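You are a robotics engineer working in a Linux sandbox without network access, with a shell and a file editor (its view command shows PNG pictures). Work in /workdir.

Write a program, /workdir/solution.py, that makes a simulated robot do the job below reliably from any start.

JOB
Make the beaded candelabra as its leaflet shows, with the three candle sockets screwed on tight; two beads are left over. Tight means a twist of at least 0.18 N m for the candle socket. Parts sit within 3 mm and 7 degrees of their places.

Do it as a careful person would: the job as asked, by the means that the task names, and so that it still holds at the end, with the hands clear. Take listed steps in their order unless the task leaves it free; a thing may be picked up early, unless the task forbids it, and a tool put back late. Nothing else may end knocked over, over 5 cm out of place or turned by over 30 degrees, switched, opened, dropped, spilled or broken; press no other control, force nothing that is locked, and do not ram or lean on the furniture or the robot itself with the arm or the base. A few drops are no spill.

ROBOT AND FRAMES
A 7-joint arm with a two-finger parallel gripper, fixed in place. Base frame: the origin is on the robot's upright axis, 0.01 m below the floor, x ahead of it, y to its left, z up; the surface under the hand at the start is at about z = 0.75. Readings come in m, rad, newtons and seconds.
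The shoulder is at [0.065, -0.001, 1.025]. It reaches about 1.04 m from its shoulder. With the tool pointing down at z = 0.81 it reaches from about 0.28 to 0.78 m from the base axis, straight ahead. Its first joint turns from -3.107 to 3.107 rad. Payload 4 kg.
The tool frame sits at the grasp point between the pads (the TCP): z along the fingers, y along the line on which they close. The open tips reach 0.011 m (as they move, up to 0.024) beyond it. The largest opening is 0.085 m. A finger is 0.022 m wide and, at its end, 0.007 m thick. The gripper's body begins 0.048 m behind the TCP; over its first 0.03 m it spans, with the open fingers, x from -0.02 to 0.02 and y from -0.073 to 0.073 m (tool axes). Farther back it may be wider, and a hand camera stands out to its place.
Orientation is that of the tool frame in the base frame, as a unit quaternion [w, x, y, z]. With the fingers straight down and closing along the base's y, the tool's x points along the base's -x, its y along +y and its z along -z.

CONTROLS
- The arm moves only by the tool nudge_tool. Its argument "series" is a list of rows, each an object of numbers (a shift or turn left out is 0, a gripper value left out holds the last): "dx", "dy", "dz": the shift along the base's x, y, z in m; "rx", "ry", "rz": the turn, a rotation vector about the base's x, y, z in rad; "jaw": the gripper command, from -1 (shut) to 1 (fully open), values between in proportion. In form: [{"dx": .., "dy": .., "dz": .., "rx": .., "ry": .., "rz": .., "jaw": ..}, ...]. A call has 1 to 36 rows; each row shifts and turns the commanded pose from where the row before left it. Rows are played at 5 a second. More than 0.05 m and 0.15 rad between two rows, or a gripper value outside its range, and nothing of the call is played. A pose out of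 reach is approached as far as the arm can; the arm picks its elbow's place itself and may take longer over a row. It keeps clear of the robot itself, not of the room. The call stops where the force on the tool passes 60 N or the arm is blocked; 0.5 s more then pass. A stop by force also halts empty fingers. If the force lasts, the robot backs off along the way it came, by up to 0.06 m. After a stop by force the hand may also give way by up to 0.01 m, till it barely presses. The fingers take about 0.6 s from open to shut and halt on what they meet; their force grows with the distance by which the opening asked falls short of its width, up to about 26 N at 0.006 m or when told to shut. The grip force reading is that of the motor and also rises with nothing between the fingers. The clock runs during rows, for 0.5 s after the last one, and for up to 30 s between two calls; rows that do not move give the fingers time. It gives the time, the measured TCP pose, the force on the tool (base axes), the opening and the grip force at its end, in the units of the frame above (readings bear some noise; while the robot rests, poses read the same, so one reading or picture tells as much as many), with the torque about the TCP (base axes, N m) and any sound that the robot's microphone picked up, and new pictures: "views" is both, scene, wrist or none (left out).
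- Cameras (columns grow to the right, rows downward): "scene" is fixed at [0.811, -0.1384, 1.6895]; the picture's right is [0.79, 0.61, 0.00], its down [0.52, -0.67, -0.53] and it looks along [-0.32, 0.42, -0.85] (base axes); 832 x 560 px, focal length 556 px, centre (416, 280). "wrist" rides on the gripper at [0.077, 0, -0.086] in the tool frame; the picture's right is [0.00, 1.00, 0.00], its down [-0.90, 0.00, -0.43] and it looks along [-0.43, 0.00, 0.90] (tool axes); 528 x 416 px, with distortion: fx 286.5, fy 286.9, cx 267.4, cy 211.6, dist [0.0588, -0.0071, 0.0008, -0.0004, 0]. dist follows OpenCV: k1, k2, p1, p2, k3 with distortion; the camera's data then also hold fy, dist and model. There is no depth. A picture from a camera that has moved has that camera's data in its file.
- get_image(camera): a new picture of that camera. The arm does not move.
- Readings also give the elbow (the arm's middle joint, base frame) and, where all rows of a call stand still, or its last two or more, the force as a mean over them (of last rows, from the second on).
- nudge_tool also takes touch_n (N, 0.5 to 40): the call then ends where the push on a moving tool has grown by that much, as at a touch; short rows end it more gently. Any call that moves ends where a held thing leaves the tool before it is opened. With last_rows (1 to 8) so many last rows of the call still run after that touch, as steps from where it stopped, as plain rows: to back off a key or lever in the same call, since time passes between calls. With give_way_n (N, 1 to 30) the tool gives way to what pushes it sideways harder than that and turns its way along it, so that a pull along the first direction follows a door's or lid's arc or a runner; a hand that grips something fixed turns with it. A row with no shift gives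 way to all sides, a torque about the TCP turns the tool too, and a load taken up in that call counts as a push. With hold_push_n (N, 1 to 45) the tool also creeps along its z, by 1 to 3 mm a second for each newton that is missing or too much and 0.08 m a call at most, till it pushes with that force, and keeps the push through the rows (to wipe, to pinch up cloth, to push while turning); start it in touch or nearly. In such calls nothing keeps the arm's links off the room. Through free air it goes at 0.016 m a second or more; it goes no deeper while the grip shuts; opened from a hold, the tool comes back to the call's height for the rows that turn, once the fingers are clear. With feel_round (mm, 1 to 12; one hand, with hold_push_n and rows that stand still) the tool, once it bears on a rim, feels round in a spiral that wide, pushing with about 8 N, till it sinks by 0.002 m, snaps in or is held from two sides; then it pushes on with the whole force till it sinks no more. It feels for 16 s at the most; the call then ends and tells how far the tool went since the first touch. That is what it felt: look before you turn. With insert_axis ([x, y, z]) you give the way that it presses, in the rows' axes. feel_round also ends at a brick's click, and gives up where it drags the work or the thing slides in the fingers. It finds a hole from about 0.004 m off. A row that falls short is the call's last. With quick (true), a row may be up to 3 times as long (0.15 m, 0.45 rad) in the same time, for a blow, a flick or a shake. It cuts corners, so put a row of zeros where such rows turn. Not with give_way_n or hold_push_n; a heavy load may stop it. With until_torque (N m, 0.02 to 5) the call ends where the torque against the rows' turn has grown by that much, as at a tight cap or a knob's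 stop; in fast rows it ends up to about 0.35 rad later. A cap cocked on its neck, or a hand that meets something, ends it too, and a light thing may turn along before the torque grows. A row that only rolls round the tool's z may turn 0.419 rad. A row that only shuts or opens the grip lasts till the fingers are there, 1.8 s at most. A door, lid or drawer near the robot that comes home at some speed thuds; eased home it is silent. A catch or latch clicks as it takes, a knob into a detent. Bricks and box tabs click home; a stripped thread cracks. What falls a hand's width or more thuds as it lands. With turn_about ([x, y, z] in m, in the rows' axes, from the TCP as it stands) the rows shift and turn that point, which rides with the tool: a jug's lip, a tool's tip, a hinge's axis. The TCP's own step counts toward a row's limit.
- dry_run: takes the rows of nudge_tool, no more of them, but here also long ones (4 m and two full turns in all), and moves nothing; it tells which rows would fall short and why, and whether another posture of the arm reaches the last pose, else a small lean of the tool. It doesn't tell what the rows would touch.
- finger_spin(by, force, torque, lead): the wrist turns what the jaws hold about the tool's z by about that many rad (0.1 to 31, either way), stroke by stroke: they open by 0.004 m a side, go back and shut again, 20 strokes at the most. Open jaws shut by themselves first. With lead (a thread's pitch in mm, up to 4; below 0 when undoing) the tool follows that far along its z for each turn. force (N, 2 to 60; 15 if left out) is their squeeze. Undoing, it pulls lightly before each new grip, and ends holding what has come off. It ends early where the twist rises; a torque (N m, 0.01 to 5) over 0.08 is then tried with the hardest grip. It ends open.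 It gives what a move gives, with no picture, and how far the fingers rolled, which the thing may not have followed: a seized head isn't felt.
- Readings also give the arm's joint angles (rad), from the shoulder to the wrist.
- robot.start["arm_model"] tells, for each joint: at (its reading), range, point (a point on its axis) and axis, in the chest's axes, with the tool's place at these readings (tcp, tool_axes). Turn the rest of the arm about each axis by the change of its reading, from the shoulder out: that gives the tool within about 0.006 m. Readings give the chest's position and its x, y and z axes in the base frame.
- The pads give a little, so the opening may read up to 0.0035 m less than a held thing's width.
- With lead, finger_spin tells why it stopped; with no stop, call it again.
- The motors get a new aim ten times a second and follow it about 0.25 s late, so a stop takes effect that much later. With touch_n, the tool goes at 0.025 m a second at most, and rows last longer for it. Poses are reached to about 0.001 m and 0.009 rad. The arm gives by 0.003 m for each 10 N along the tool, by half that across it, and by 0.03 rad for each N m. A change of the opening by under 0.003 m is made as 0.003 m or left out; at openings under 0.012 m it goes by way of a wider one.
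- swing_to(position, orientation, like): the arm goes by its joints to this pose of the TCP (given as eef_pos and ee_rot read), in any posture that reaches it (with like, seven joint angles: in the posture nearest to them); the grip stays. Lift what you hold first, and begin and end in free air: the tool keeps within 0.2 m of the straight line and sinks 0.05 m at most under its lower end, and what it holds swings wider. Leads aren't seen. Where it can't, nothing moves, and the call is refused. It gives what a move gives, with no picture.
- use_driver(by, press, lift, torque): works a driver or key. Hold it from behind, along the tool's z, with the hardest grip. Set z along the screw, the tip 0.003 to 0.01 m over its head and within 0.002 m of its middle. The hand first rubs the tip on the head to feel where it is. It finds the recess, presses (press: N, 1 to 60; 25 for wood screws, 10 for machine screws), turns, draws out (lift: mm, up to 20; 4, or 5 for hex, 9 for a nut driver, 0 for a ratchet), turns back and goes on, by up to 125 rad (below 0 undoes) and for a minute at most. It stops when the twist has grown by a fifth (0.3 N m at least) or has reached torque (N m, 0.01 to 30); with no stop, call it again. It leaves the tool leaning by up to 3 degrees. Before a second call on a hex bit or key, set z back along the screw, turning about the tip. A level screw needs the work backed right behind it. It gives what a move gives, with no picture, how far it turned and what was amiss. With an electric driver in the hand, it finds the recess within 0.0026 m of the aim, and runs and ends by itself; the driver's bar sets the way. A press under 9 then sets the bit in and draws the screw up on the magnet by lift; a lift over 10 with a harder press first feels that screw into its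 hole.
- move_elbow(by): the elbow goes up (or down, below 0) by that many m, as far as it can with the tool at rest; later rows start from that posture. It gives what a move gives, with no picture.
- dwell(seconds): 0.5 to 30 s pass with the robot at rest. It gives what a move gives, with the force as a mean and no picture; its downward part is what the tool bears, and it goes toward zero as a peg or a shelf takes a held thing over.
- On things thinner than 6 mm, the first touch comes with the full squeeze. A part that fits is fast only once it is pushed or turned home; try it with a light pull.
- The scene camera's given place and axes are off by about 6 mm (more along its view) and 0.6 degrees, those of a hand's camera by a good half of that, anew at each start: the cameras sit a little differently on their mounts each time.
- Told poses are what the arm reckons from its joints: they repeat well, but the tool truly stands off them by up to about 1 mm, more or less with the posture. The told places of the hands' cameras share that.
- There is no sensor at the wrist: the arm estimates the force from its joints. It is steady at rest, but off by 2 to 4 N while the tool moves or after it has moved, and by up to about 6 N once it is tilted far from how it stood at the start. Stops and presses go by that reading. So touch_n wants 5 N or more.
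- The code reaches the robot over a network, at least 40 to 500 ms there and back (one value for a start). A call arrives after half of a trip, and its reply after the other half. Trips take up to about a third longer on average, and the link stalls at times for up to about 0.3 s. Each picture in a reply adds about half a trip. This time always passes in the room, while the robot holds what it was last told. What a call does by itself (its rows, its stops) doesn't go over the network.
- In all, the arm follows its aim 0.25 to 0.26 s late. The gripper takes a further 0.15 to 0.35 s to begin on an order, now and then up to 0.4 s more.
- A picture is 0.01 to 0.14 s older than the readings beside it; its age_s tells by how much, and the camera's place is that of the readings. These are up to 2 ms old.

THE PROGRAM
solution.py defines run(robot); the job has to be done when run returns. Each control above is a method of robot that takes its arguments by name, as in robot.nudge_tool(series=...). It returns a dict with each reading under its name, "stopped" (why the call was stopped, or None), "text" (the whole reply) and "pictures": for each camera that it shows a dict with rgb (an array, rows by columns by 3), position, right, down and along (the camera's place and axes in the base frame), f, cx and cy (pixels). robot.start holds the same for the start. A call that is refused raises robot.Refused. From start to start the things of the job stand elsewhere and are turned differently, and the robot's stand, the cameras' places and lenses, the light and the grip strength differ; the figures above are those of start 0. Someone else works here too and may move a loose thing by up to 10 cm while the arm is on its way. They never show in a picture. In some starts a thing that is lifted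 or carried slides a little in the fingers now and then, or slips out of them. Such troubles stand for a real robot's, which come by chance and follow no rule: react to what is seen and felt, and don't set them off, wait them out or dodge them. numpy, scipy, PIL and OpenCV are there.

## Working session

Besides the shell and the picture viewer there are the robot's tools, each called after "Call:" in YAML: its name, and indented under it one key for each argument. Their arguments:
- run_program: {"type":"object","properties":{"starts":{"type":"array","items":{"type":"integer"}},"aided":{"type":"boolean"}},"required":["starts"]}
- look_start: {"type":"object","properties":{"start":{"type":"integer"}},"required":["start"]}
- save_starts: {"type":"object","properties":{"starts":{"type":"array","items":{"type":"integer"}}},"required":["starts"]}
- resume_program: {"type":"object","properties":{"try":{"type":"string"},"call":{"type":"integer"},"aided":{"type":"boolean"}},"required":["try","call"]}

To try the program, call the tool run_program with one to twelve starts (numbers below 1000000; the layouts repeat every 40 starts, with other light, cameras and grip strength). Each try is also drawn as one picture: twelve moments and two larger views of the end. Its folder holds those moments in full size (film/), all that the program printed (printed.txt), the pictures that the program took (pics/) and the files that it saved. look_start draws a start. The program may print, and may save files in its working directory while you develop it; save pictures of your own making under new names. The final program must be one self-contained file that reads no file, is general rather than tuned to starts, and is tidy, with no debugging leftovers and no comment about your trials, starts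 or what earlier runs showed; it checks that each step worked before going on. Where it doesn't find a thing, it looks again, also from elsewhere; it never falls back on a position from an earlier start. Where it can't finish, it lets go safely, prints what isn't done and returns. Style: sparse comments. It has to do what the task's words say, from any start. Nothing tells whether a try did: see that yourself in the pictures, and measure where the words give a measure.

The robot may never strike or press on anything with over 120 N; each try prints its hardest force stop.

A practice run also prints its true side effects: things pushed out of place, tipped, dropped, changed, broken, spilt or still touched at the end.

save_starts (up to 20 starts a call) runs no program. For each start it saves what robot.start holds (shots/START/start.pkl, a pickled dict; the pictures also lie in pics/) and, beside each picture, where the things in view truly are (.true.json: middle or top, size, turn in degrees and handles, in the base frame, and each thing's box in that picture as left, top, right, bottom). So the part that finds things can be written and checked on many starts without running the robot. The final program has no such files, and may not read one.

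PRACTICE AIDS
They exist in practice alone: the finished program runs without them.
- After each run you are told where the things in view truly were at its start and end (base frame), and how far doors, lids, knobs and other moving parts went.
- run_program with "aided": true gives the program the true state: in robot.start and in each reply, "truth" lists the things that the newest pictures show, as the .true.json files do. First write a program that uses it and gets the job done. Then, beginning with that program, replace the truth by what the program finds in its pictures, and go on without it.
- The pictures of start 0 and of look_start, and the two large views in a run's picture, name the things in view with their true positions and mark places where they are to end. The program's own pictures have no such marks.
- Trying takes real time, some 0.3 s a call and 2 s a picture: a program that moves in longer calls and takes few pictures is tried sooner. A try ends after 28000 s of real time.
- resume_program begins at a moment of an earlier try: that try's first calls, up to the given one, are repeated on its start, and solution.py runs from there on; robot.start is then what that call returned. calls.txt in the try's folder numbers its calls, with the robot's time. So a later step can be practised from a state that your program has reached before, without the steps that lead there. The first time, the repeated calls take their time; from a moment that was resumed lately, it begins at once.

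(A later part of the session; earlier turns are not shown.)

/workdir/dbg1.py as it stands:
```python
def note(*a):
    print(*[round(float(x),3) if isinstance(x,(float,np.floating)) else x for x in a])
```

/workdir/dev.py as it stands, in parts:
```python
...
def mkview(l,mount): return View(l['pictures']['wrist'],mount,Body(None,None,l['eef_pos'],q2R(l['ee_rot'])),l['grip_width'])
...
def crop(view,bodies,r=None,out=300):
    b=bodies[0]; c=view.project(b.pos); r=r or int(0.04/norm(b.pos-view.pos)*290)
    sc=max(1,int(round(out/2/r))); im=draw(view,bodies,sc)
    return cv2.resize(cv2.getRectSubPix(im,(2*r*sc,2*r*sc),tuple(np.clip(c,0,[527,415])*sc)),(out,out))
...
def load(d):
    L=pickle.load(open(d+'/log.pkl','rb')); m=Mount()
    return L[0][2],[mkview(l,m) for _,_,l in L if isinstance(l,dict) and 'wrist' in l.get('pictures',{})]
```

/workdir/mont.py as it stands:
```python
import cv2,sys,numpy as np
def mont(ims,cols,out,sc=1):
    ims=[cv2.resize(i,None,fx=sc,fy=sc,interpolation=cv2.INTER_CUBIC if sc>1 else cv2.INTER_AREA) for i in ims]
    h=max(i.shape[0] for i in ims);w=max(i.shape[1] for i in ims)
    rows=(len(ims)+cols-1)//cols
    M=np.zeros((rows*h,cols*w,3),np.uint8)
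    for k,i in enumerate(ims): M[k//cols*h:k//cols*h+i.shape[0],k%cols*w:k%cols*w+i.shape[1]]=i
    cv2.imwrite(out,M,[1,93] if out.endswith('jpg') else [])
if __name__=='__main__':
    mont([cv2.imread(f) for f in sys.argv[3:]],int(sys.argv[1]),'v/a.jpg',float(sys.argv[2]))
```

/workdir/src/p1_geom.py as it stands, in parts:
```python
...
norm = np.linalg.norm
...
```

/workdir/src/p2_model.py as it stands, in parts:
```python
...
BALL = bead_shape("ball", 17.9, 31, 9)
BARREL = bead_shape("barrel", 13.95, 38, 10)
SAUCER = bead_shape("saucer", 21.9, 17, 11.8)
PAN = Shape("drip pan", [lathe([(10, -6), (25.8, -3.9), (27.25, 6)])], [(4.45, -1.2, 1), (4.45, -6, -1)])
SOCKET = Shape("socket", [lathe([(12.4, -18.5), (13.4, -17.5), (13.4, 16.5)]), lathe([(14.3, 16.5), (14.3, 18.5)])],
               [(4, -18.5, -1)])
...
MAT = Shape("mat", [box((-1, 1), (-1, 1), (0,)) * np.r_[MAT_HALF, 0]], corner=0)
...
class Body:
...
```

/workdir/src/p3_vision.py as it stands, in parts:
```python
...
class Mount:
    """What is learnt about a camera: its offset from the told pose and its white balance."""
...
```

Call:
run_program:
  starts: [5,12,14,23,26,29,30,31,32,34]
  aided: true

```text
start 5: the program ran to its end; ended at 193 s after 52 calls; force stops 0; side effects: none; picture: runs/010_start5/film.png
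truly, at the start (base frame, m): teal saucer bead middle [0.406, 0.55, 0.762], turned -49.0 degrees; pink ball bead middle [0.565, 0.485, 0.769], turned -49.0 degrees; cream barrel bead middle [0.29, 0.448, 0.772], turned -49.0 degrees; drip pan middle [0.779, 0.275, 0.759], turned -147.0 degrees; purple barrel bead middle [0.349, 0.5, 0.772], turned -49.0 degrees; cream saucer bead middle [0.324, 0.399, 0.762], turned -18.0 degrees; teal ball bead middle [0.515, 0.541, 0.769], turned -49.0 degrees; pink saucer bead middle [0.457, 0.494, 0.762], turned -49.0 degrees; cream ball bead middle [0.506, 0.434, 0.769], turned -49.0 degrees; drip pan middle [0.863, -0.001, 0.755], turned 45.0 degrees; teal saucer bead middle [0.397, 0.44, 0.762], turned -49.0 degrees; pink ball bead middle [0.465, 0.599, 0.769], turned -49.0 degrees; cream barrel bead middle [0.388, 0.336, 0.772], turned -49.0 degrees; drip pan middle [0.744, 0.138, 0.759], turned 12.0 degrees; candle socket middle [0.619, 0.2, 0.767], turned 140.0 degrees; candle socket middle [0.579, 0.116, 0.767], turned -124.0 degrees
truly, at the end (base frame, m): teal saucer bead middle [0.406, 0.55, 0.762], turned -49.0 degrees; pink ball bead middle [0.565, 0.485, 0.769], turned -49.0 degrees; cream barrel bead middle [0.29, 0.448, 0.772], turned -49.0 degrees; drip pan middle [0.779, 0.275, 0.759], turned -147.0 degrees; purple barrel bead middle [0.349, 0.5, 0.772], turned -49.0 degrees; cream saucer bead middle [0.324, 0.399, 0.762], turned -18.0 degrees; teal ball bead middle [0.515, 0.541, 0.769], turned -49.0 degrees; pink saucer bead middle [0.457, 0.494, 0.762], turned -49.0 degrees; cream ball bead middle [0.506, 0.434, 0.769], turned -49.0 degrees; drip pan middle [0.863, -0.001, 0.755], turned 45.0 degrees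; teal saucer bead middle [0.397, 0.44, 0.762], turned -49.0 degrees; pink ball bead middle [0.465, 0.599, 0.769], turned -49.0 degrees; cream barrel bead middle [0.388, 0.336, 0.772], turned -49.0 degrees; drip pan middle [0.744, 0.138, 0.759], turned 12.0 degrees; candle socket middle [0.619, 0.2, 0.767], turned 140.0 degrees; candle socket middle [0.579, 0.116, 0.767], turned -124.0 degrees

start 12: the program ran to its end; ended at 175 s after 56 calls; force stops 0; side effects: none; picture: runs/010_start12/film.png
truly, at the start (base frame, m): teal saucer bead middle [0.226, 0.55, 0.76], turned -50.0 degrees; pink ball bead middle [0.384, 0.484, 0.768], turned -50.0 degrees; cream barrel bead middle [0.138, 0.444, 0.771], turned -129.0 degrees; drip pan middle [0.623, 0.226, 0.758], turned 143.0 degrees; purple barrel bead middle [0.156, 0.526, 0.771], turned 159.0 degrees; cream saucer bead middle [0.172, 0.378, 0.76], turned -120.0 degrees; teal ball bead middle [0.335, 0.54, 0.768], turned -50.0 degrees; pink saucer bead middle [0.258, 0.483, 0.76], turned -39.0 degrees; cream ball bead middle [0.325, 0.434, 0.768], turned -50.0 degrees; drip pan middle [0.653, -0.02, 0.756], turned 43.0 degrees; teal saucer bead middle [0.216, 0.44, 0.76], turned -50.0 degrees; pink ball bead middle [0.273, 0.62, 0.768], turned 139.0 degrees; cream barrel bead middle [0.207, 0.336, 0.771], turned -50.0 degrees; drip pan middle [0.527, 0.087, 0.758], turned 68.0 degrees; candle socket middle [0.296, 0.194, 0.765], turned 37.0 degrees; candle socket middle [0.55, 0.289, 0.765], turned 41.0 degrees
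truly, at the end (base frame, m): teal saucer bead middle [0.226, 0.55, 0.76], turned -50.0 degrees; pink ball bead middle [0.384, 0.484, 0.768], turned -50.0 degrees; cream barrel bead middle [0.138, 0.444, 0.771], turned -129.0 degrees; drip pan middle [0.623, 0.226, 0.758], turned 143.0 degrees; purple barrel bead middle [0.156, 0.526, 0.771], turned 159.0 degrees; cream saucer bead middle [0.172, 0.378, 0.76], turned -120.0 degrees; teal ball bead middle [0.335, 0.54, 0.768], turned -50.0 degrees; pink saucer bead middle [0.258, 0.483, 0.76], turned -39.0 degrees; cream ball bead middle [0.325, 0.434, 0.768], turned -50.0 degrees; drip pan middle [0.653, -0.02, 0.756], turned 43.0 degrees; teal saucer bead middle [0.216, 0.44, 0.76], turned -50.0 degrees; pink ball bead middle [0.273, 0.62, 0.768], turned 139.0 degrees; cream barrel bead middle [0.207, 0.336, 0.771], turned -50.0 degrees; drip pan middle [0.527, 0.087, 0.758], turned 68.0 degrees; candle socket middle [0.296, 0.194, 0.765], turned 37.0 degrees; candle socket middle [0.55, 0.289, 0.765], turned 41.0 degrees

start 14: the program ran to its end; ended at 177 s after 52 calls; force stops 0; side effects: none; picture: runs/010_start14/film.png
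truly, at the start (base frame, m): teal saucer bead middle [0.311, 0.605, 0.761], turned -58.0 degrees; pink ball bead middle [0.468, 0.525, 0.769], turned -48.0 degrees; cream barrel bead middle [0.194, 0.483, 0.772], turned -48.0 degrees; drip pan middle [0.795, 0.176, 0.759], turned 44.0 degrees; purple barrel bead middle [0.275, 0.534, 0.772], turned -140.0 degrees; cream saucer bead middle [0.242, 0.427, 0.761], turned -48.0 degrees; teal ball bead middle [0.418, 0.579, 0.769], turned -48.0 degrees; pink saucer bead middle [0.349, 0.518, 0.761], turned 51.0 degrees; cream ball bead middle [0.407, 0.485, 0.769], turned 152.0 degrees; drip pan middle [0.693, -0.027, 0.755], turned -127.0 degrees; teal saucer bead middle [0.301, 0.477, 0.761], turned -48.0 degrees; pink ball bead middle [0.367, 0.637, 0.769], turned -48.0 degrees; cream barrel bead middle [0.323, 0.36, 0.772], turned -11.0 degrees; drip pan middle [0.482, 0.182, 0.759], turned -159.0 degrees; candle socket middle [0.525, 0.231, 0.766], turned -49.0 degrees; candle socket middle [0.427, 0.227, 0.766], turned 167.0 degrees
truly, at the end (base frame, m): teal saucer bead middle [0.311, 0.605, 0.761], turned -58.0 degrees; pink ball bead middle [0.468, 0.525, 0.769], turned -48.0 degrees; cream barrel bead middle [0.194, 0.483, 0.772], turned -48.0 degrees; purple barrel bead middle [0.275, 0.534, 0.772], turned -140.0 degrees; cream saucer bead middle [0.242, 0.427, 0.761], turned -48.0 degrees; teal ball bead middle [0.418, 0.579, 0.769], turned -48.0 degrees; pink saucer bead middle [0.349, 0.518, 0.761], turned 51.0 degrees; cream ball bead middle [0.407, 0.485, 0.769], turned 152.0 degrees; drip pan middle [0.693, -0.027, 0.755], turned -127.0 degrees; teal saucer bead middle [0.301, 0.477, 0.761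], turned -48.0 degrees; pink ball bead middle [0.367, 0.637, 0.769], turned -48.0 degrees; cream barrel bead middle [0.323, 0.36, 0.772], turned -11.0 degrees; drip pan middle [0.482, 0.182, 0.759], turned -159.0 degrees; candle socket middle [0.525, 0.231, 0.766], turned -49.0 degrees; candle socket middle [0.427, 0.227, 0.766], turned 167.0 degrees; candle socket middle [0.815, 0.05, 0.756], turned -95.0 degrees

start 23: the program ran to its end; ended at 185 s after 54 calls; force stops 0; side effects: none; picture: runs/010_start23/film.png
truly, at the start (base frame, m): teal saucer bead middle [0.495, 0.22, 0.754], turned -86.0 degrees; pink ball bead middle [0.584, 0.073, 0.762], turned -86.0 degrees; cream barrel bead middle [0.341, 0.208, 0.765], turned -86.0 degrees; drip pan middle [0.655, -0.377, 0.752], turned 168.0 degrees; purple barrel bead middle [0.401, 0.229, 0.765], turned 99.0 degrees; cream saucer bead middle [0.327, 0.148, 0.754], turned -123.0 degrees; teal ball bead middle [0.577, 0.148, 0.762], turned -86.0 degrees; pink saucer bead middle [0.517, 0.157, 0.754], turned 29.0 degrees; cream ball bead middle [0.506, 0.068, 0.762], turned -86.0 degrees; drip pan middle [0.391, -0.506, 0.747], turned 146.0 degrees; teal saucer bead middle [0.422, 0.138, 0.754], turned -86.0 degrees; pink ball bead middle [0.556, 0.226, 0.762], turned -145.0 degrees; cream barrel bead middle [0.33, 0.03, 0.765], turned -20.0 degrees; drip pan middle [0.461, -0.348, 0.752], turned 74.0 degrees; candle socket middle [0.366, -0.122, 0.759], turned -22.0 degrees; candle socket middle [0.453, -0.255, 0.759], turned 152.0 degrees
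truly, at the end (base frame, m): teal saucer bead middle [0.495, 0.22, 0.754], turned -86.0 degrees; pink ball bead middle [0.584, 0.073, 0.762], turned -86.0 degrees; cream barrel bead middle [0.341, 0.208, 0.765], turned -86.0 degrees; drip pan middle [0.655, -0.377, 0.752], turned 168.0 degrees; purple barrel bead middle [0.401, 0.229, 0.765], turned 99.0 degrees; cream saucer bead middle [0.327, 0.148, 0.754], turned -123.0 degrees; teal ball bead middle [0.577, 0.148, 0.762], turned -86.0 degrees; pink saucer bead middle [0.517, 0.157, 0.754], turned 29.0 degrees; cream ball bead middle [0.506, 0.068, 0.762], turned -86.0 degrees; drip pan middle [0.391, -0.506, 0.747], turned 146.0 degrees; teal saucer bead middle [0.422, 0.138, 0.754], turned -86.0 degrees; pink ball bead middle [0.556, 0.226, 0.762], turned -145.0 degrees; cream barrel bead middle [0.33, 0.03, 0.765], turned -20.0 degrees; drip pan middle [0.461, -0.348, 0.752], turned 74.0 degrees; candle socket middle [0.366, -0.122, 0.759], turned -22.0 degrees; candle socket middle [0.453, -0.255, 0.759], turned 152.0 degrees

start 26: the program crashed; ended at 5 s after 3 calls; force stops 0; side effects: none; picture: runs/010_start26/film.png
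truly, at the start (base frame, m): teal saucer bead middle [0.532, 0.26, 0.768], turned -94.0 degrees; pink ball bead middle [0.602, 0.113, 0.775], turned 20.0 degrees; cream barrel bead middle [0.378, 0.268, 0.778], turned -94.0 degrees; drip pan middle [0.543, -0.266, 0.765], turned 18.0 degrees; purple barrel bead middle [0.43, 0.245, 0.778], turned -12.0 degrees; cream saucer bead middle [0.345, 0.185, 0.768], turned -175.0 degrees; teal ball bead middle [0.598, 0.197, 0.775], turned -38.0 degrees; pink saucer bead middle [0.529, 0.185, 0.768], turned -94.0 degrees; cream ball bead middle [0.522, 0.108, 0.775], turned -94.0 degrees; drip pan middle [0.421, -0.346, 0.765], turned 89.0 degrees; teal saucer bead middle [0.449, 0.188, 0.768], turned -94.0 degrees; pink ball bead middle [0.609, 0.254, 0.775], turned -94.0 degrees; cream barrel bead middle [0.37, 0.12, 0.778], turned -94.0 degrees; drip pan middle [0.628, -0.383, 0.761], turned 141.0 degrees; candle socket middle [0.42, -0.227, 0.773], turned 34.0 degrees; candle socket middle [0.605, -0.164, 0.773], turned -96.0 degrees
truly, at the end (base frame, m): teal saucer bead middle [0.532, 0.26, 0.768], turned -94.0 degrees; pink ball bead middle [0.602, 0.113, 0.775], turned 20.0 degrees; cream barrel bead middle [0.378, 0.268, 0.778], turned -94.0 degrees; drip pan middle [0.543, -0.266, 0.765], turned 18.0 degrees; purple barrel bead middle [0.43, 0.245, 0.778], turned -12.0 degrees; cream saucer bead middle [0.345, 0.185, 0.768], turned -175.0 degrees; teal ball bead middle [0.598, 0.197, 0.775], turned -38.0 degrees; pink saucer bead middle [0.529, 0.185, 0.768], turned -94.0 degrees; cream ball bead middle [0.522, 0.108, 0.775], turned -94.0 degrees; drip pan middle [0.421, -0.346, 0.765], turned 89.0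 degrees; teal saucer bead middle [0.449, 0.188, 0.768], turned -94.0 degrees; pink ball bead middle [0.609, 0.254, 0.775], turned -94.0 degrees; cream barrel bead middle [0.37, 0.12, 0.778], turned -94.0 degrees; candle socket middle [0.42, -0.227, 0.773], turned 34.0 degrees; candle socket middle [0.605, -0.164, 0.773], turned -96.0 degrees; candle socket middle [0.326, -0.304, 0.773], turned -42.0 degrees
                                                                                                                                                                                                                                                                                                                                                                                                                                                                                                                                                                                                                                                                                                                                                                                                                                                                                                                                                                                                                                                                                                                                                                                                                                                                                                                                                                                                                                                                                                                                                                                                                       
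Traceback (most recent call last):
  File "solution.py", line 1279, in run
    job.locate_mat(); job.survey([s[1:] for s in STEPS])
                      ~~~~~~~~~~^^^^^^^^^^^^^^^^^^^^^^^^
  File "solution.py", line 1033, in survey
    views = self.tour(round_number)
  File "solution.py", line 1008, in tour
    views.append(self.look_from(tool))
                 ~~~~~~~~~~~~~~^^^^^^
  File "solution.py", line 969, in look_from
    self.travel(tool, opening, views="wrist")
    ~~~~~~~~~~~^^^^^^^^^^^^^^^^^^^^^^^^^^^^^^
  File "solution.py", line 962, in travel
    arm.move(over, step=step)
    ~~~~~~~~^^^^^^^^^^^^^^^^^
  File "solution.py", line 495, in move
    raise Trouble(stopped)
<run_path>.Trouble: fell short

start 29: the program ran to its end; ended at 190 s after 52 calls; force stops 0; side effects: none; picture: runs/010_start29/film.png
truly, at the start (base frame, m): teal saucer bead middle [0.388, 0.533, 0.762], turned 16.0 degrees; pink ball bead middle [0.544, 0.458, 0.77], turned -48.0 degrees; cream barrel bead middle [0.271, 0.413, 0.773], turned -48.0 degrees; drip pan middle [0.892, 0.157, 0.757], turned 165.0 degrees; purple barrel bead middle [0.335, 0.481, 0.773], turned -10.0 degrees; cream saucer bead middle [0.319, 0.358, 0.762], turned -48.0 degrees; teal ball bead middle [0.493, 0.512, 0.77], turned -48.0 degrees; pink saucer bead middle [0.436, 0.464, 0.762], turned -48.0 degrees; cream ball bead middle [0.504, 0.401, 0.77], turned 49.0 degrees; drip pan middle [0.91, 0.055, 0.76], turned 164.0 degrees; teal saucer bead middle [0.353, 0.415, 0.762], turned -148.0 degrees; pink ball bead middle [0.441, 0.569, 0.77], turned -48.0 degrees; cream barrel bead middle [0.373, 0.277, 0.773], turned -51.0 degrees; drip pan middle [0.538, 0.108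, 0.76], turned 113.0 degrees; candle socket middle [0.624, 0.075, 0.767], turned 16.0 degrees; candle socket middle [0.76, 0.1, 0.767], turned -41.0 degrees
truly, at the end (base frame, m): teal saucer bead middle [0.388, 0.533, 0.762], turned 16.0 degrees; pink ball bead middle [0.544, 0.458, 0.77], turned -48.0 degrees; cream barrel bead middle [0.271, 0.413, 0.773], turned -48.0 degrees; drip pan middle [0.892, 0.157, 0.757], turned 165.0 degrees; purple barrel bead middle [0.335, 0.481, 0.773], turned -10.0 degrees; cream saucer bead middle [0.319, 0.358, 0.762], turned -48.0 degrees; teal ball bead middle [0.493, 0.512, 0.77], turned -48.0 degrees; pink saucer bead middle [0.436, 0.464, 0.762], turned -48.0 degrees; cream ball bead middle [0.504, 0.401, 0.77], turned 49.0 degrees; drip pan middle [0.91, 0.055, 0.76], turned 164.0 degrees; teal saucer bead middle [0.353, 0.415, 0.762], turned -148.0 degrees; pink ball bead middle [0.441, 0.569, 0.77], turned -48.0 degrees; cream barrel bead middle [0.373, 0.277, 0.773], turned -51.0 degrees; drip pan middle [0.538, 0.108, 0.76], turned 113.0 degrees; candle socket middle [0.624, 0.075, 0.767], turned 16.0 degrees; candle socket middle [0.76, 0.1, 0.767], turned -41.0 degrees

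start 30: the program ran to its end; ended at 174 s after 54 calls; force stops 0; side effects: none; picture: runs/010_start30/film.png
truly, at the start (base frame, m): teal saucer bead middle [0.33, 0.552, 0.765], turned -45.0 degrees; pink ball bead middle [0.486, 0.476, 0.772], turned -40.0 degrees; cream barrel bead middle [0.222, 0.441, 0.775], turned -45.0 degrees; drip pan middle [0.843, 0.226, 0.761], turned 148.0 degrees; purple barrel bead middle [0.273, 0.538, 0.775], turned -132.0 degrees; cream saucer bead middle [0.273, 0.388, 0.765], turned -45.0 degrees; teal ball bead middle [0.439, 0.551, 0.772], turned -45.0 degrees; pink saucer bead middle [0.384, 0.5, 0.765], turned -45.0 degrees; cream ball bead middle [0.438, 0.444, 0.772], turned -45.0 degrees; drip pan middle [0.704, -0.018, 0.762], turned -127.0 degrees; teal saucer bead middle [0.329, 0.442, 0.765], turned -45.0 degrees; pink ball bead middle [0.346, 0.613, 0.772], turned 142.0 degrees; cream barrel bead middle [0.327, 0.326, 0.775], turned 83.0 degrees; drip pan middle [0.499, 0.124, 0.762], turned 81.0 degrees; candle socket middle [0.726, 0.293, 0.77], turned -98.0 degrees; candle socket middle [0.719, 0.154, 0.77], turned -22.0 degrees
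truly, at the end (base frame, m): teal saucer bead middle [0.33, 0.552, 0.765], turned -45.0 degrees; pink ball bead middle [0.486, 0.476, 0.772], turned -40.0 degrees; cream barrel bead middle [0.222, 0.441, 0.775], turned -45.0 degrees; drip pan middle [0.843, 0.226, 0.761], turned 148.0 degrees; cream saucer bead middle [0.273, 0.388, 0.765], turned -45.0 degrees; teal ball bead middle [0.439, 0.551, 0.772], turned -45.0 degrees; pink saucer bead middle [0.384, 0.5, 0.765], turned -45.0 degrees; cream ball bead middle [0.438, 0.444, 0.772], turned -45.0 degrees; drip pan middle [0.704, -0.018, 0.762], turned -127.0 degrees; teal saucer bead middle [0.329, 0.442, 0.765], turned -45.0 degrees; cream barrel bead middle [0.327, 0.326, 0.775], turned 83.0 degrees; drip pan middle [0.499, 0.124, 0.762], turned 81.0 degrees; candle socket middle [0.726, 0.293, 0.77], turned -98.0 degrees; candle socket middle [0.719, 0.154, 0.77], turned -22.0 degrees; candle socket middle [0.767, 0.032, 0.77], turned 169.0 degrees; grey project board middle [0.54, 0.288, 0.751], turned -45.0 degrees

start 31: the program crashed; ended at 7 s after 3 calls; force stops 0; side effects: none; picture: runs/010_start31/film.png
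truly, at the start (base frame, m): teal saucer bead middle [0.304, 0.477, 0.758], turned -49.0 degrees; pink ball bead middle [0.446, 0.372, 0.765], turned 45.0 degrees; cream barrel bead middle [0.178, 0.393, 0.768], turned 60.0 degrees; drip pan middle [0.806, 0.104, 0.752], turned -94.0 degrees; purple barrel bead middle [0.229, 0.441, 0.768], turned -82.0 degrees; cream saucer bead middle [0.229, 0.301, 0.758], turned 122.0 degrees; teal ball bead middle [0.413, 0.468, 0.765], turned -49.0 degrees; pink saucer bead middle [0.354, 0.421, 0.758], turned -49.0 degrees; cream ball bead middle [0.384, 0.357, 0.765], turned 177.0 degrees; drip pan middle [0.683, -0.045, 0.755], turned 43.0 degrees; teal saucer bead middle [0.295, 0.368, 0.758], turned -49.0 degrees; pink ball bead middle [0.343, 0.549, 0.765], turned -116.0 degrees; cream barrel bead middle [0.299, 0.26, 0.768], turned -165.0 degrees; drip pan middle [0.411, 0.123, 0.755], turned 46.0 degrees; candle socket middle [0.628, 0.01, 0.763], turned 45.0 degrees; candle socket middle [0.554, -0.026, 0.768], turned 131.0 degrees
truly, at the end (base frame, m): teal saucer bead middle [0.304, 0.477, 0.758], turned -49.0 degrees; pink ball bead middle [0.446, 0.372, 0.765], turned 45.0 degrees; cream barrel bead middle [0.178, 0.393, 0.768], turned 60.0 degrees; drip pan middle [0.806, 0.104, 0.752], turned -94.0 degrees; purple barrel bead middle [0.229, 0.441, 0.768], turned -82.0 degrees; cream saucer bead middle [0.229, 0.301, 0.758], turned 122.0 degrees; teal ball bead middle [0.413, 0.468, 0.765], turned -49.0 degrees; pink saucer bead middle [0.354, 0.421, 0.758], turned -49.0 degrees; cream ball bead middle [0.384, 0.357, 0.765], turned 177.0 degrees; drip pan middle [0.683, -0.045, 0.755], turned 43.0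 degrees; teal saucer bead middle [0.295, 0.368, 0.758], turned -49.0 degrees; pink ball bead middle [0.343, 0.549, 0.765], turned -116.0 degrees; cream barrel bead middle [0.299, 0.26, 0.768], turned -165.0 degrees; drip pan middle [0.411, 0.123, 0.755], turned 46.0 degrees; candle socket middle [0.628, 0.01, 0.763], turned 45.0 degrees; candle socket middle [0.554, -0.026, 0.768], turned 131.0 degrees
                                                                                                                                                                                                                                                                                                                                                                                                                                                                                                                                                                                                                                                                                                                                                                                                                                                                                                                                                                                                                                                                                                                                                                                                                                                                                                                                                                                                                                                                                                                                                                                                                       
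Traceback (most recent call last):
  File "solution.py", line 1279, in run
    job.locate_mat(); job.survey([s[1:] for s in STEPS])
                      ~~~~~~~~~~^^^^^^^^^^^^^^^^^^^^^^^^
  File "solution.py", line 1033, in survey
    views = self.tour(round_number)
  File "solution.py", line 1008, in tour
    views.append(self.look_from(tool))
                 ~~~~~~~~~~~~~~^^^^^^
  File "solution.py", line 969, in look_from
    self.travel(tool, opening, views="wrist")
    ~~~~~~~~~~~^^^^^^^^^^^^^^^^^^^^^^^^^^^^^^
  File "solution.py", line 962, in travel
    arm.move(over, step=step)
    ~~~~~~~~^^^^^^^^^^^^^^^^^
  File "solution.py", line 495, in move
    raise Trouble(stopped)
<run_path>.Trouble: fell short

start 32: the program ran to its end; ended at 293 s after 90 calls; force stops 0; side effects: none; picture: runs/010_start32/film.png
truly, at the start (base frame, m): teal saucer bead middle [0.257, 0.514, 0.754], turned -51.0 degrees; pink ball bead middle [0.414, 0.445, 0.761], turned -51.0 degrees; cream barrel bead middle [0.084, 0.448, 0.748], turned -4.0 degrees; drip pan middle [0.605, 0.08, 0.751], turned -121.0 degrees; purple barrel bead middle [0.198, 0.465, 0.764], turned -51.0 degrees; cream saucer bead middle [0.154, 0.38, 0.754], turned -135.0 degrees; teal ball bead middle [0.365, 0.501, 0.761], turned -51.0 degrees; pink saucer bead middle [0.311, 0.468, 0.754], turned -159.0 degrees; cream ball bead middle [0.353, 0.396, 0.761], turned -51.0 degrees; drip pan middle [0.731, -0.002, 0.751], turned 100.0 degrees; teal saucer bead middle [0.244, 0.404, 0.754], turned -51.0 degrees; pink ball bead middle [0.293, 0.558, 0.761], turned 38.0 degrees; cream barrel bead middle [0.234, 0.276, 0.764], turned 170.0 degrees; drip pan middle [0.365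, 0.093, 0.751], turned 70.0 degrees; candle socket middle [0.569, 0.307, 0.759], turned -46.0 degrees; candle socket middle [0.554, 0.022, 0.759], turned -115.0 degrees
truly, at the end (base frame, m): teal saucer bead middle [0.257, 0.514, 0.754], turned -51.0 degrees; pink ball bead middle [0.414, 0.445, 0.761], turned -51.0 degrees; cream barrel bead middle [0.084, 0.448, 0.748], turned -4.0 degrees; drip pan middle [0.605, 0.08, 0.751], turned -121.0 degrees; purple barrel bead middle [0.198, 0.465, 0.764], turned -51.0 degrees; cream saucer bead middle [0.154, 0.38, 0.754], turned -135.0 degrees; teal ball bead middle [0.365, 0.501, 0.761], turned -51.0 degrees; pink saucer bead middle [0.311, 0.468, 0.754], turned -159.0 degrees; cream ball bead middle [0.353, 0.396, 0.761], turned -51.0 degrees; teal saucer bead middle [0.244, 0.404, 0.754], turned -51.0 degrees; pink ball bead middle [0.293, 0.558, 0.761], turned 38.0 degrees; cream barrel bead middle [0.234, 0.276, 0.764], turned 170.0 degrees; drip pan middle [0.365, 0.093, 0.751], turned 70.0 degrees; candle socket middle [0.505, 0.33, 0.759], turned -119.0 degrees; grey project board middle [0.438, 0.229, 0.74], turned -51.0 degrees; pink barrel bead middle [0.295, 0.231, 0.764], turned -51.0 degrees

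start 34: the program ran to its end; ended at 183 s after 54 calls; force stops 0; side effects: none; picture: runs/010_start34/film.png
truly, at the start (base frame, m): teal saucer bead middle [0.498, 0.19, 0.754], turned 94.0 degrees; pink ball bead middle [0.549, 0.053, 0.762], turned 85.0 degrees; cream barrel bead middle [0.335, 0.224, 0.765], turned -122.0 degrees; drip pan middle [0.604, -0.334, 0.752], turned 168.0 degrees; purple barrel bead middle [0.412, 0.198, 0.765], turned -151.0 degrees; cream saucer bead middle [0.361, 0.123, 0.754], turned -92.0 degrees; teal ball bead middle [0.593, 0.114, 0.762], turned -92.0 degrees; pink saucer bead middle [0.518, 0.119, 0.754], turned -92.0 degrees; cream ball bead middle [0.492, 0.027, 0.762], turned -120.0 degrees; drip pan middle [0.441, -0.468, 0.752], turned -156.0 degrees; teal saucer bead middle [0.429, 0.134, 0.754], turned 165.0 degrees; pink ball bead middle [0.578, 0.224, 0.762], turned 61.0 degrees; cream barrel bead middle [0.37, 0.018, 0.765], turned 109.0 degrees; drip pan middle [0.496, -0.322, 0.752], turned -8.0 degrees; candle socket middle [0.339, -0.342, 0.759], turned 103.0 degrees; candle socket middle [0.409, -0.265, 0.759], turned 90.0 degrees
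truly, at the end (base frame, m): teal saucer bead middle [0.498, 0.19, 0.754], turned 94.0 degrees; pink ball bead middle [0.549, 0.053, 0.762], turned 85.0 degrees; cream barrel bead middle [0.335, 0.224, 0.765], turned -122.0 degrees; drip pan middle [0.604, -0.334, 0.752], turned 168.0 degrees; purple barrel bead middle [0.412, 0.198, 0.765], turned -151.0 degrees; cream saucer bead middle [0.361, 0.123, 0.754], turned -92.0 degrees; teal ball bead middle [0.593, 0.114, 0.762], turned -92.0 degrees; pink saucer bead middle [0.518, 0.119, 0.754], turned -92.0 degrees; cream ball bead middle [0.492, 0.027, 0.762], turned -120.0 degrees; drip pan middle [0.441, -0.468, 0.752], turned -156.0 degrees; teal saucer bead middle [0.429, 0.134, 0.754], turned 165.0 degrees; pink ball bead middle [0.578, 0.224, 0.762], turned 61.0 degrees; cream barrel bead middle [0.37, 0.018, 0.765], turned 109.0 degrees; drip pan middle [0.496, -0.322, 0.752], turned -8.0 degrees; candle socket middle [0.339, -0.342, 0.759], turned 103.0 degrees; candle socket middle [0.409, -0.265, 0.759], turned 90.0 degrees
```

```bash
cd /workdir; grep -h "real time\|TROUBLE\|REFUSED\|out of reach" runs/010*/printed.txt | cut -c1-200; df -h . | tail -1
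```

```text
real time 144
real time 148
real time 151
  #3 nudge 25  t=5.3 p=[0.4701, 0.0259, 1.0821] F=[-0.9, -0.6, 2.5] w=0.0853  {'out of reach, approached as far as the arm can': 'row 12 (row 12: joint 6, 7 at its end (1 is at the shoulder); short by
real time 3
real time 151
real time 122
  #3 nudge 31  t=6.5 p=[0.3988, 0.1617, 1.0805] F=[1.1, -0.5, 1.1] w=0.0853  {'out of reach, approached as far as the arm can': 'row 16 (row 16: joint 6, 7 at its end (1 is at the shoulder); short by 
real time 4
TROUBLE the gold socket is no longer where it was
real time 227
real time 146
real time 150
/dev/vda        252G  1.9G   80G   3% /
```

```bash
cd /workdir && grep -v "^  #" runs/010_start32/printed.txt | cut -c1-170 | head -40; cat > t5.py <<'EOF'
from dev import *
SH={s.name:s for s in (BALL,BARREL,SAUCER,PAN,SOCKET)}
def closeups():
    out=[]
    for d in sorted(glob.glob('runs/010*')):
        L=pickle.load(open(d+'/log.pkl','rb')); cur=None
        for n,k,l in L:
            if n=='mark':
                m=Mount(); m.offset,m.gain=l[4],l[5]; cur=dict(d=d[14:],b=Body(SH[l[0]],*l[1:4]),mat=Body(MAT,'dark',l[6],l[7]),V=[],T=[]); out.append(cur)
            elif cur and isinstance(l,dict) and l.get('pictures'):
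                cur['V'].append(mkview(l,m)); cur['T']+=[t for t in l['truth'] if norm(t['centre']-cur['b'].pos)<.02]
    return out
if __name__=='__main__':
    C=closeups()
    mont([crop(v,[c['b']],out=180) for c in C if c['b'].shape is PAN for v in c['V']],10,'v/a.jpg')
    mont([crop(v,[c['b']],out=180) for c in C if c['b'].shape is not PAN for v in c['V']],10,'v/b.jpg')
EOF
python3 t5.py
```

```text
mat 0.537 [0.432 0.228 0.75 ]
leaflet 0.471 [ 0.014  0.215 -0.01 ] 0.11
tray 0.393 [ 0.544  0.206 -0.   ] [-0. -0.  0.]
base 0.828 [0.    0.045 0.001]
    gold socket 0.885 [ 0.316 -0.037  0.014] [ 0.228  0.974 -0.016] 3
    gold socket 0.873 [ 0.234 -0.041  0.013] [0.426 0.905 0.006] 2
    gold socket 0.804 [0.022 0.15  0.014] [-0.673  0.74  -0.019] 1
    gold drip pan 0.576 [ 0.061 -0.145  0.009] [ 0.181  0.084 -0.98 ] 2
    gold drip pan 0.543 [0.223 0.035 0.01 ] [-0.031  0.203 -0.979] 1
    teal ball 0.525 [-0.257  0.115  0.016] [0. 0. 1.] 1
    cream barrel 0.374 [-0.384 -0.136  0.003] [0.995 0.093 0.034] 1
calibrated [ 0.415  0.832  1.073 -4.312  3.622  0.706] [0.438 0.23  0.745] [0.473 0.258 0.746]
leaflet 0.336 [ 0.014  0.215 -0.01 ] 0.11
tray 0.426 [ 0.544  0.206 -0.   ] [-0.  0.  0.]
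base 0.843 [-0.     0.045  0.001]
    gold socket 0.838 [ 0.316 -0.037  0.014] [ 0.23   0.972 -0.034] 3
    gold socket 0.784 [ 0.234 -0.041  0.014] [0.424 0.905 0.032] 2
    gold socket 0.749 [0.022 0.15  0.014] [ 0.68  -0.733 -0.009] 1
    cream barrel 0.711 [-0.393 -0.137  0.003] [-0.133 -0.988  0.08 ] 1
    pink barrel 0.585 [-0.092 -0.111  0.018] [ 0. -0.  1.] 1
    gold drip pan 0.564 [0.221 0.035 0.008] [ 0. -0.  1.] 2
    gold drip pan 0.534 [ 0.061 -0.145  0.009] [ 0.181  0.061 -0.981] 1
    teal ball 0.524 [-0.257  0.115  0.016] [-0.  0.  1.] 1
    cream barrel 0.357 [-0.196  0.35   0.005] [-0.147 -0.888  0.435] 0
calibrated [ 0.37   0.89   0.864 -4.2    3.791  0.704] [0.438 0.23  0.745] [0.473 0.258 0.746]
inspect gold socket [-0.139  0.645 -0.581] [ 0.23   0.972 -0.034] [-0.235 -0.972  0.028] [0.79, 0.86]
inspect gold socket [-0.49  -0.5    0.166] [0.424 0.905 0.032] [0.424 0.905 0.025] [0.96, 0.83]
inspect gold socket [-7.042  8.743 -3.714] [ 0.68  -0.733 -0.009] [ 0.64  -0.767 -0.056] [0.13, 0.1]
TROUBLE the gold socket is no longer where it was
inspect cream barrel [0.531 0.039 0.596] [-0.133 -0.988  0.08 ] [-0.117 -0.99   0.08 ] [0.75, 0.8]
inspect gold drip pan [ 0.203 -0.495 -0.43 ] [ 0. -0.  1.] [-0.  0.  1.] [0.73, 0.47]
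inspect gold drip pan [-0.078 -0.079 -1.891] [ 0. -0.  1.] [0. 0. 1.] [0.81, 0.77]
inspect gold drip pan [ 0.843  1.813 -3.831] [ 0.181  0.061 -0.981] [-0. -0.  1.] [0.78, 0.75]
real time 227
                                                                                                                                                                          
```

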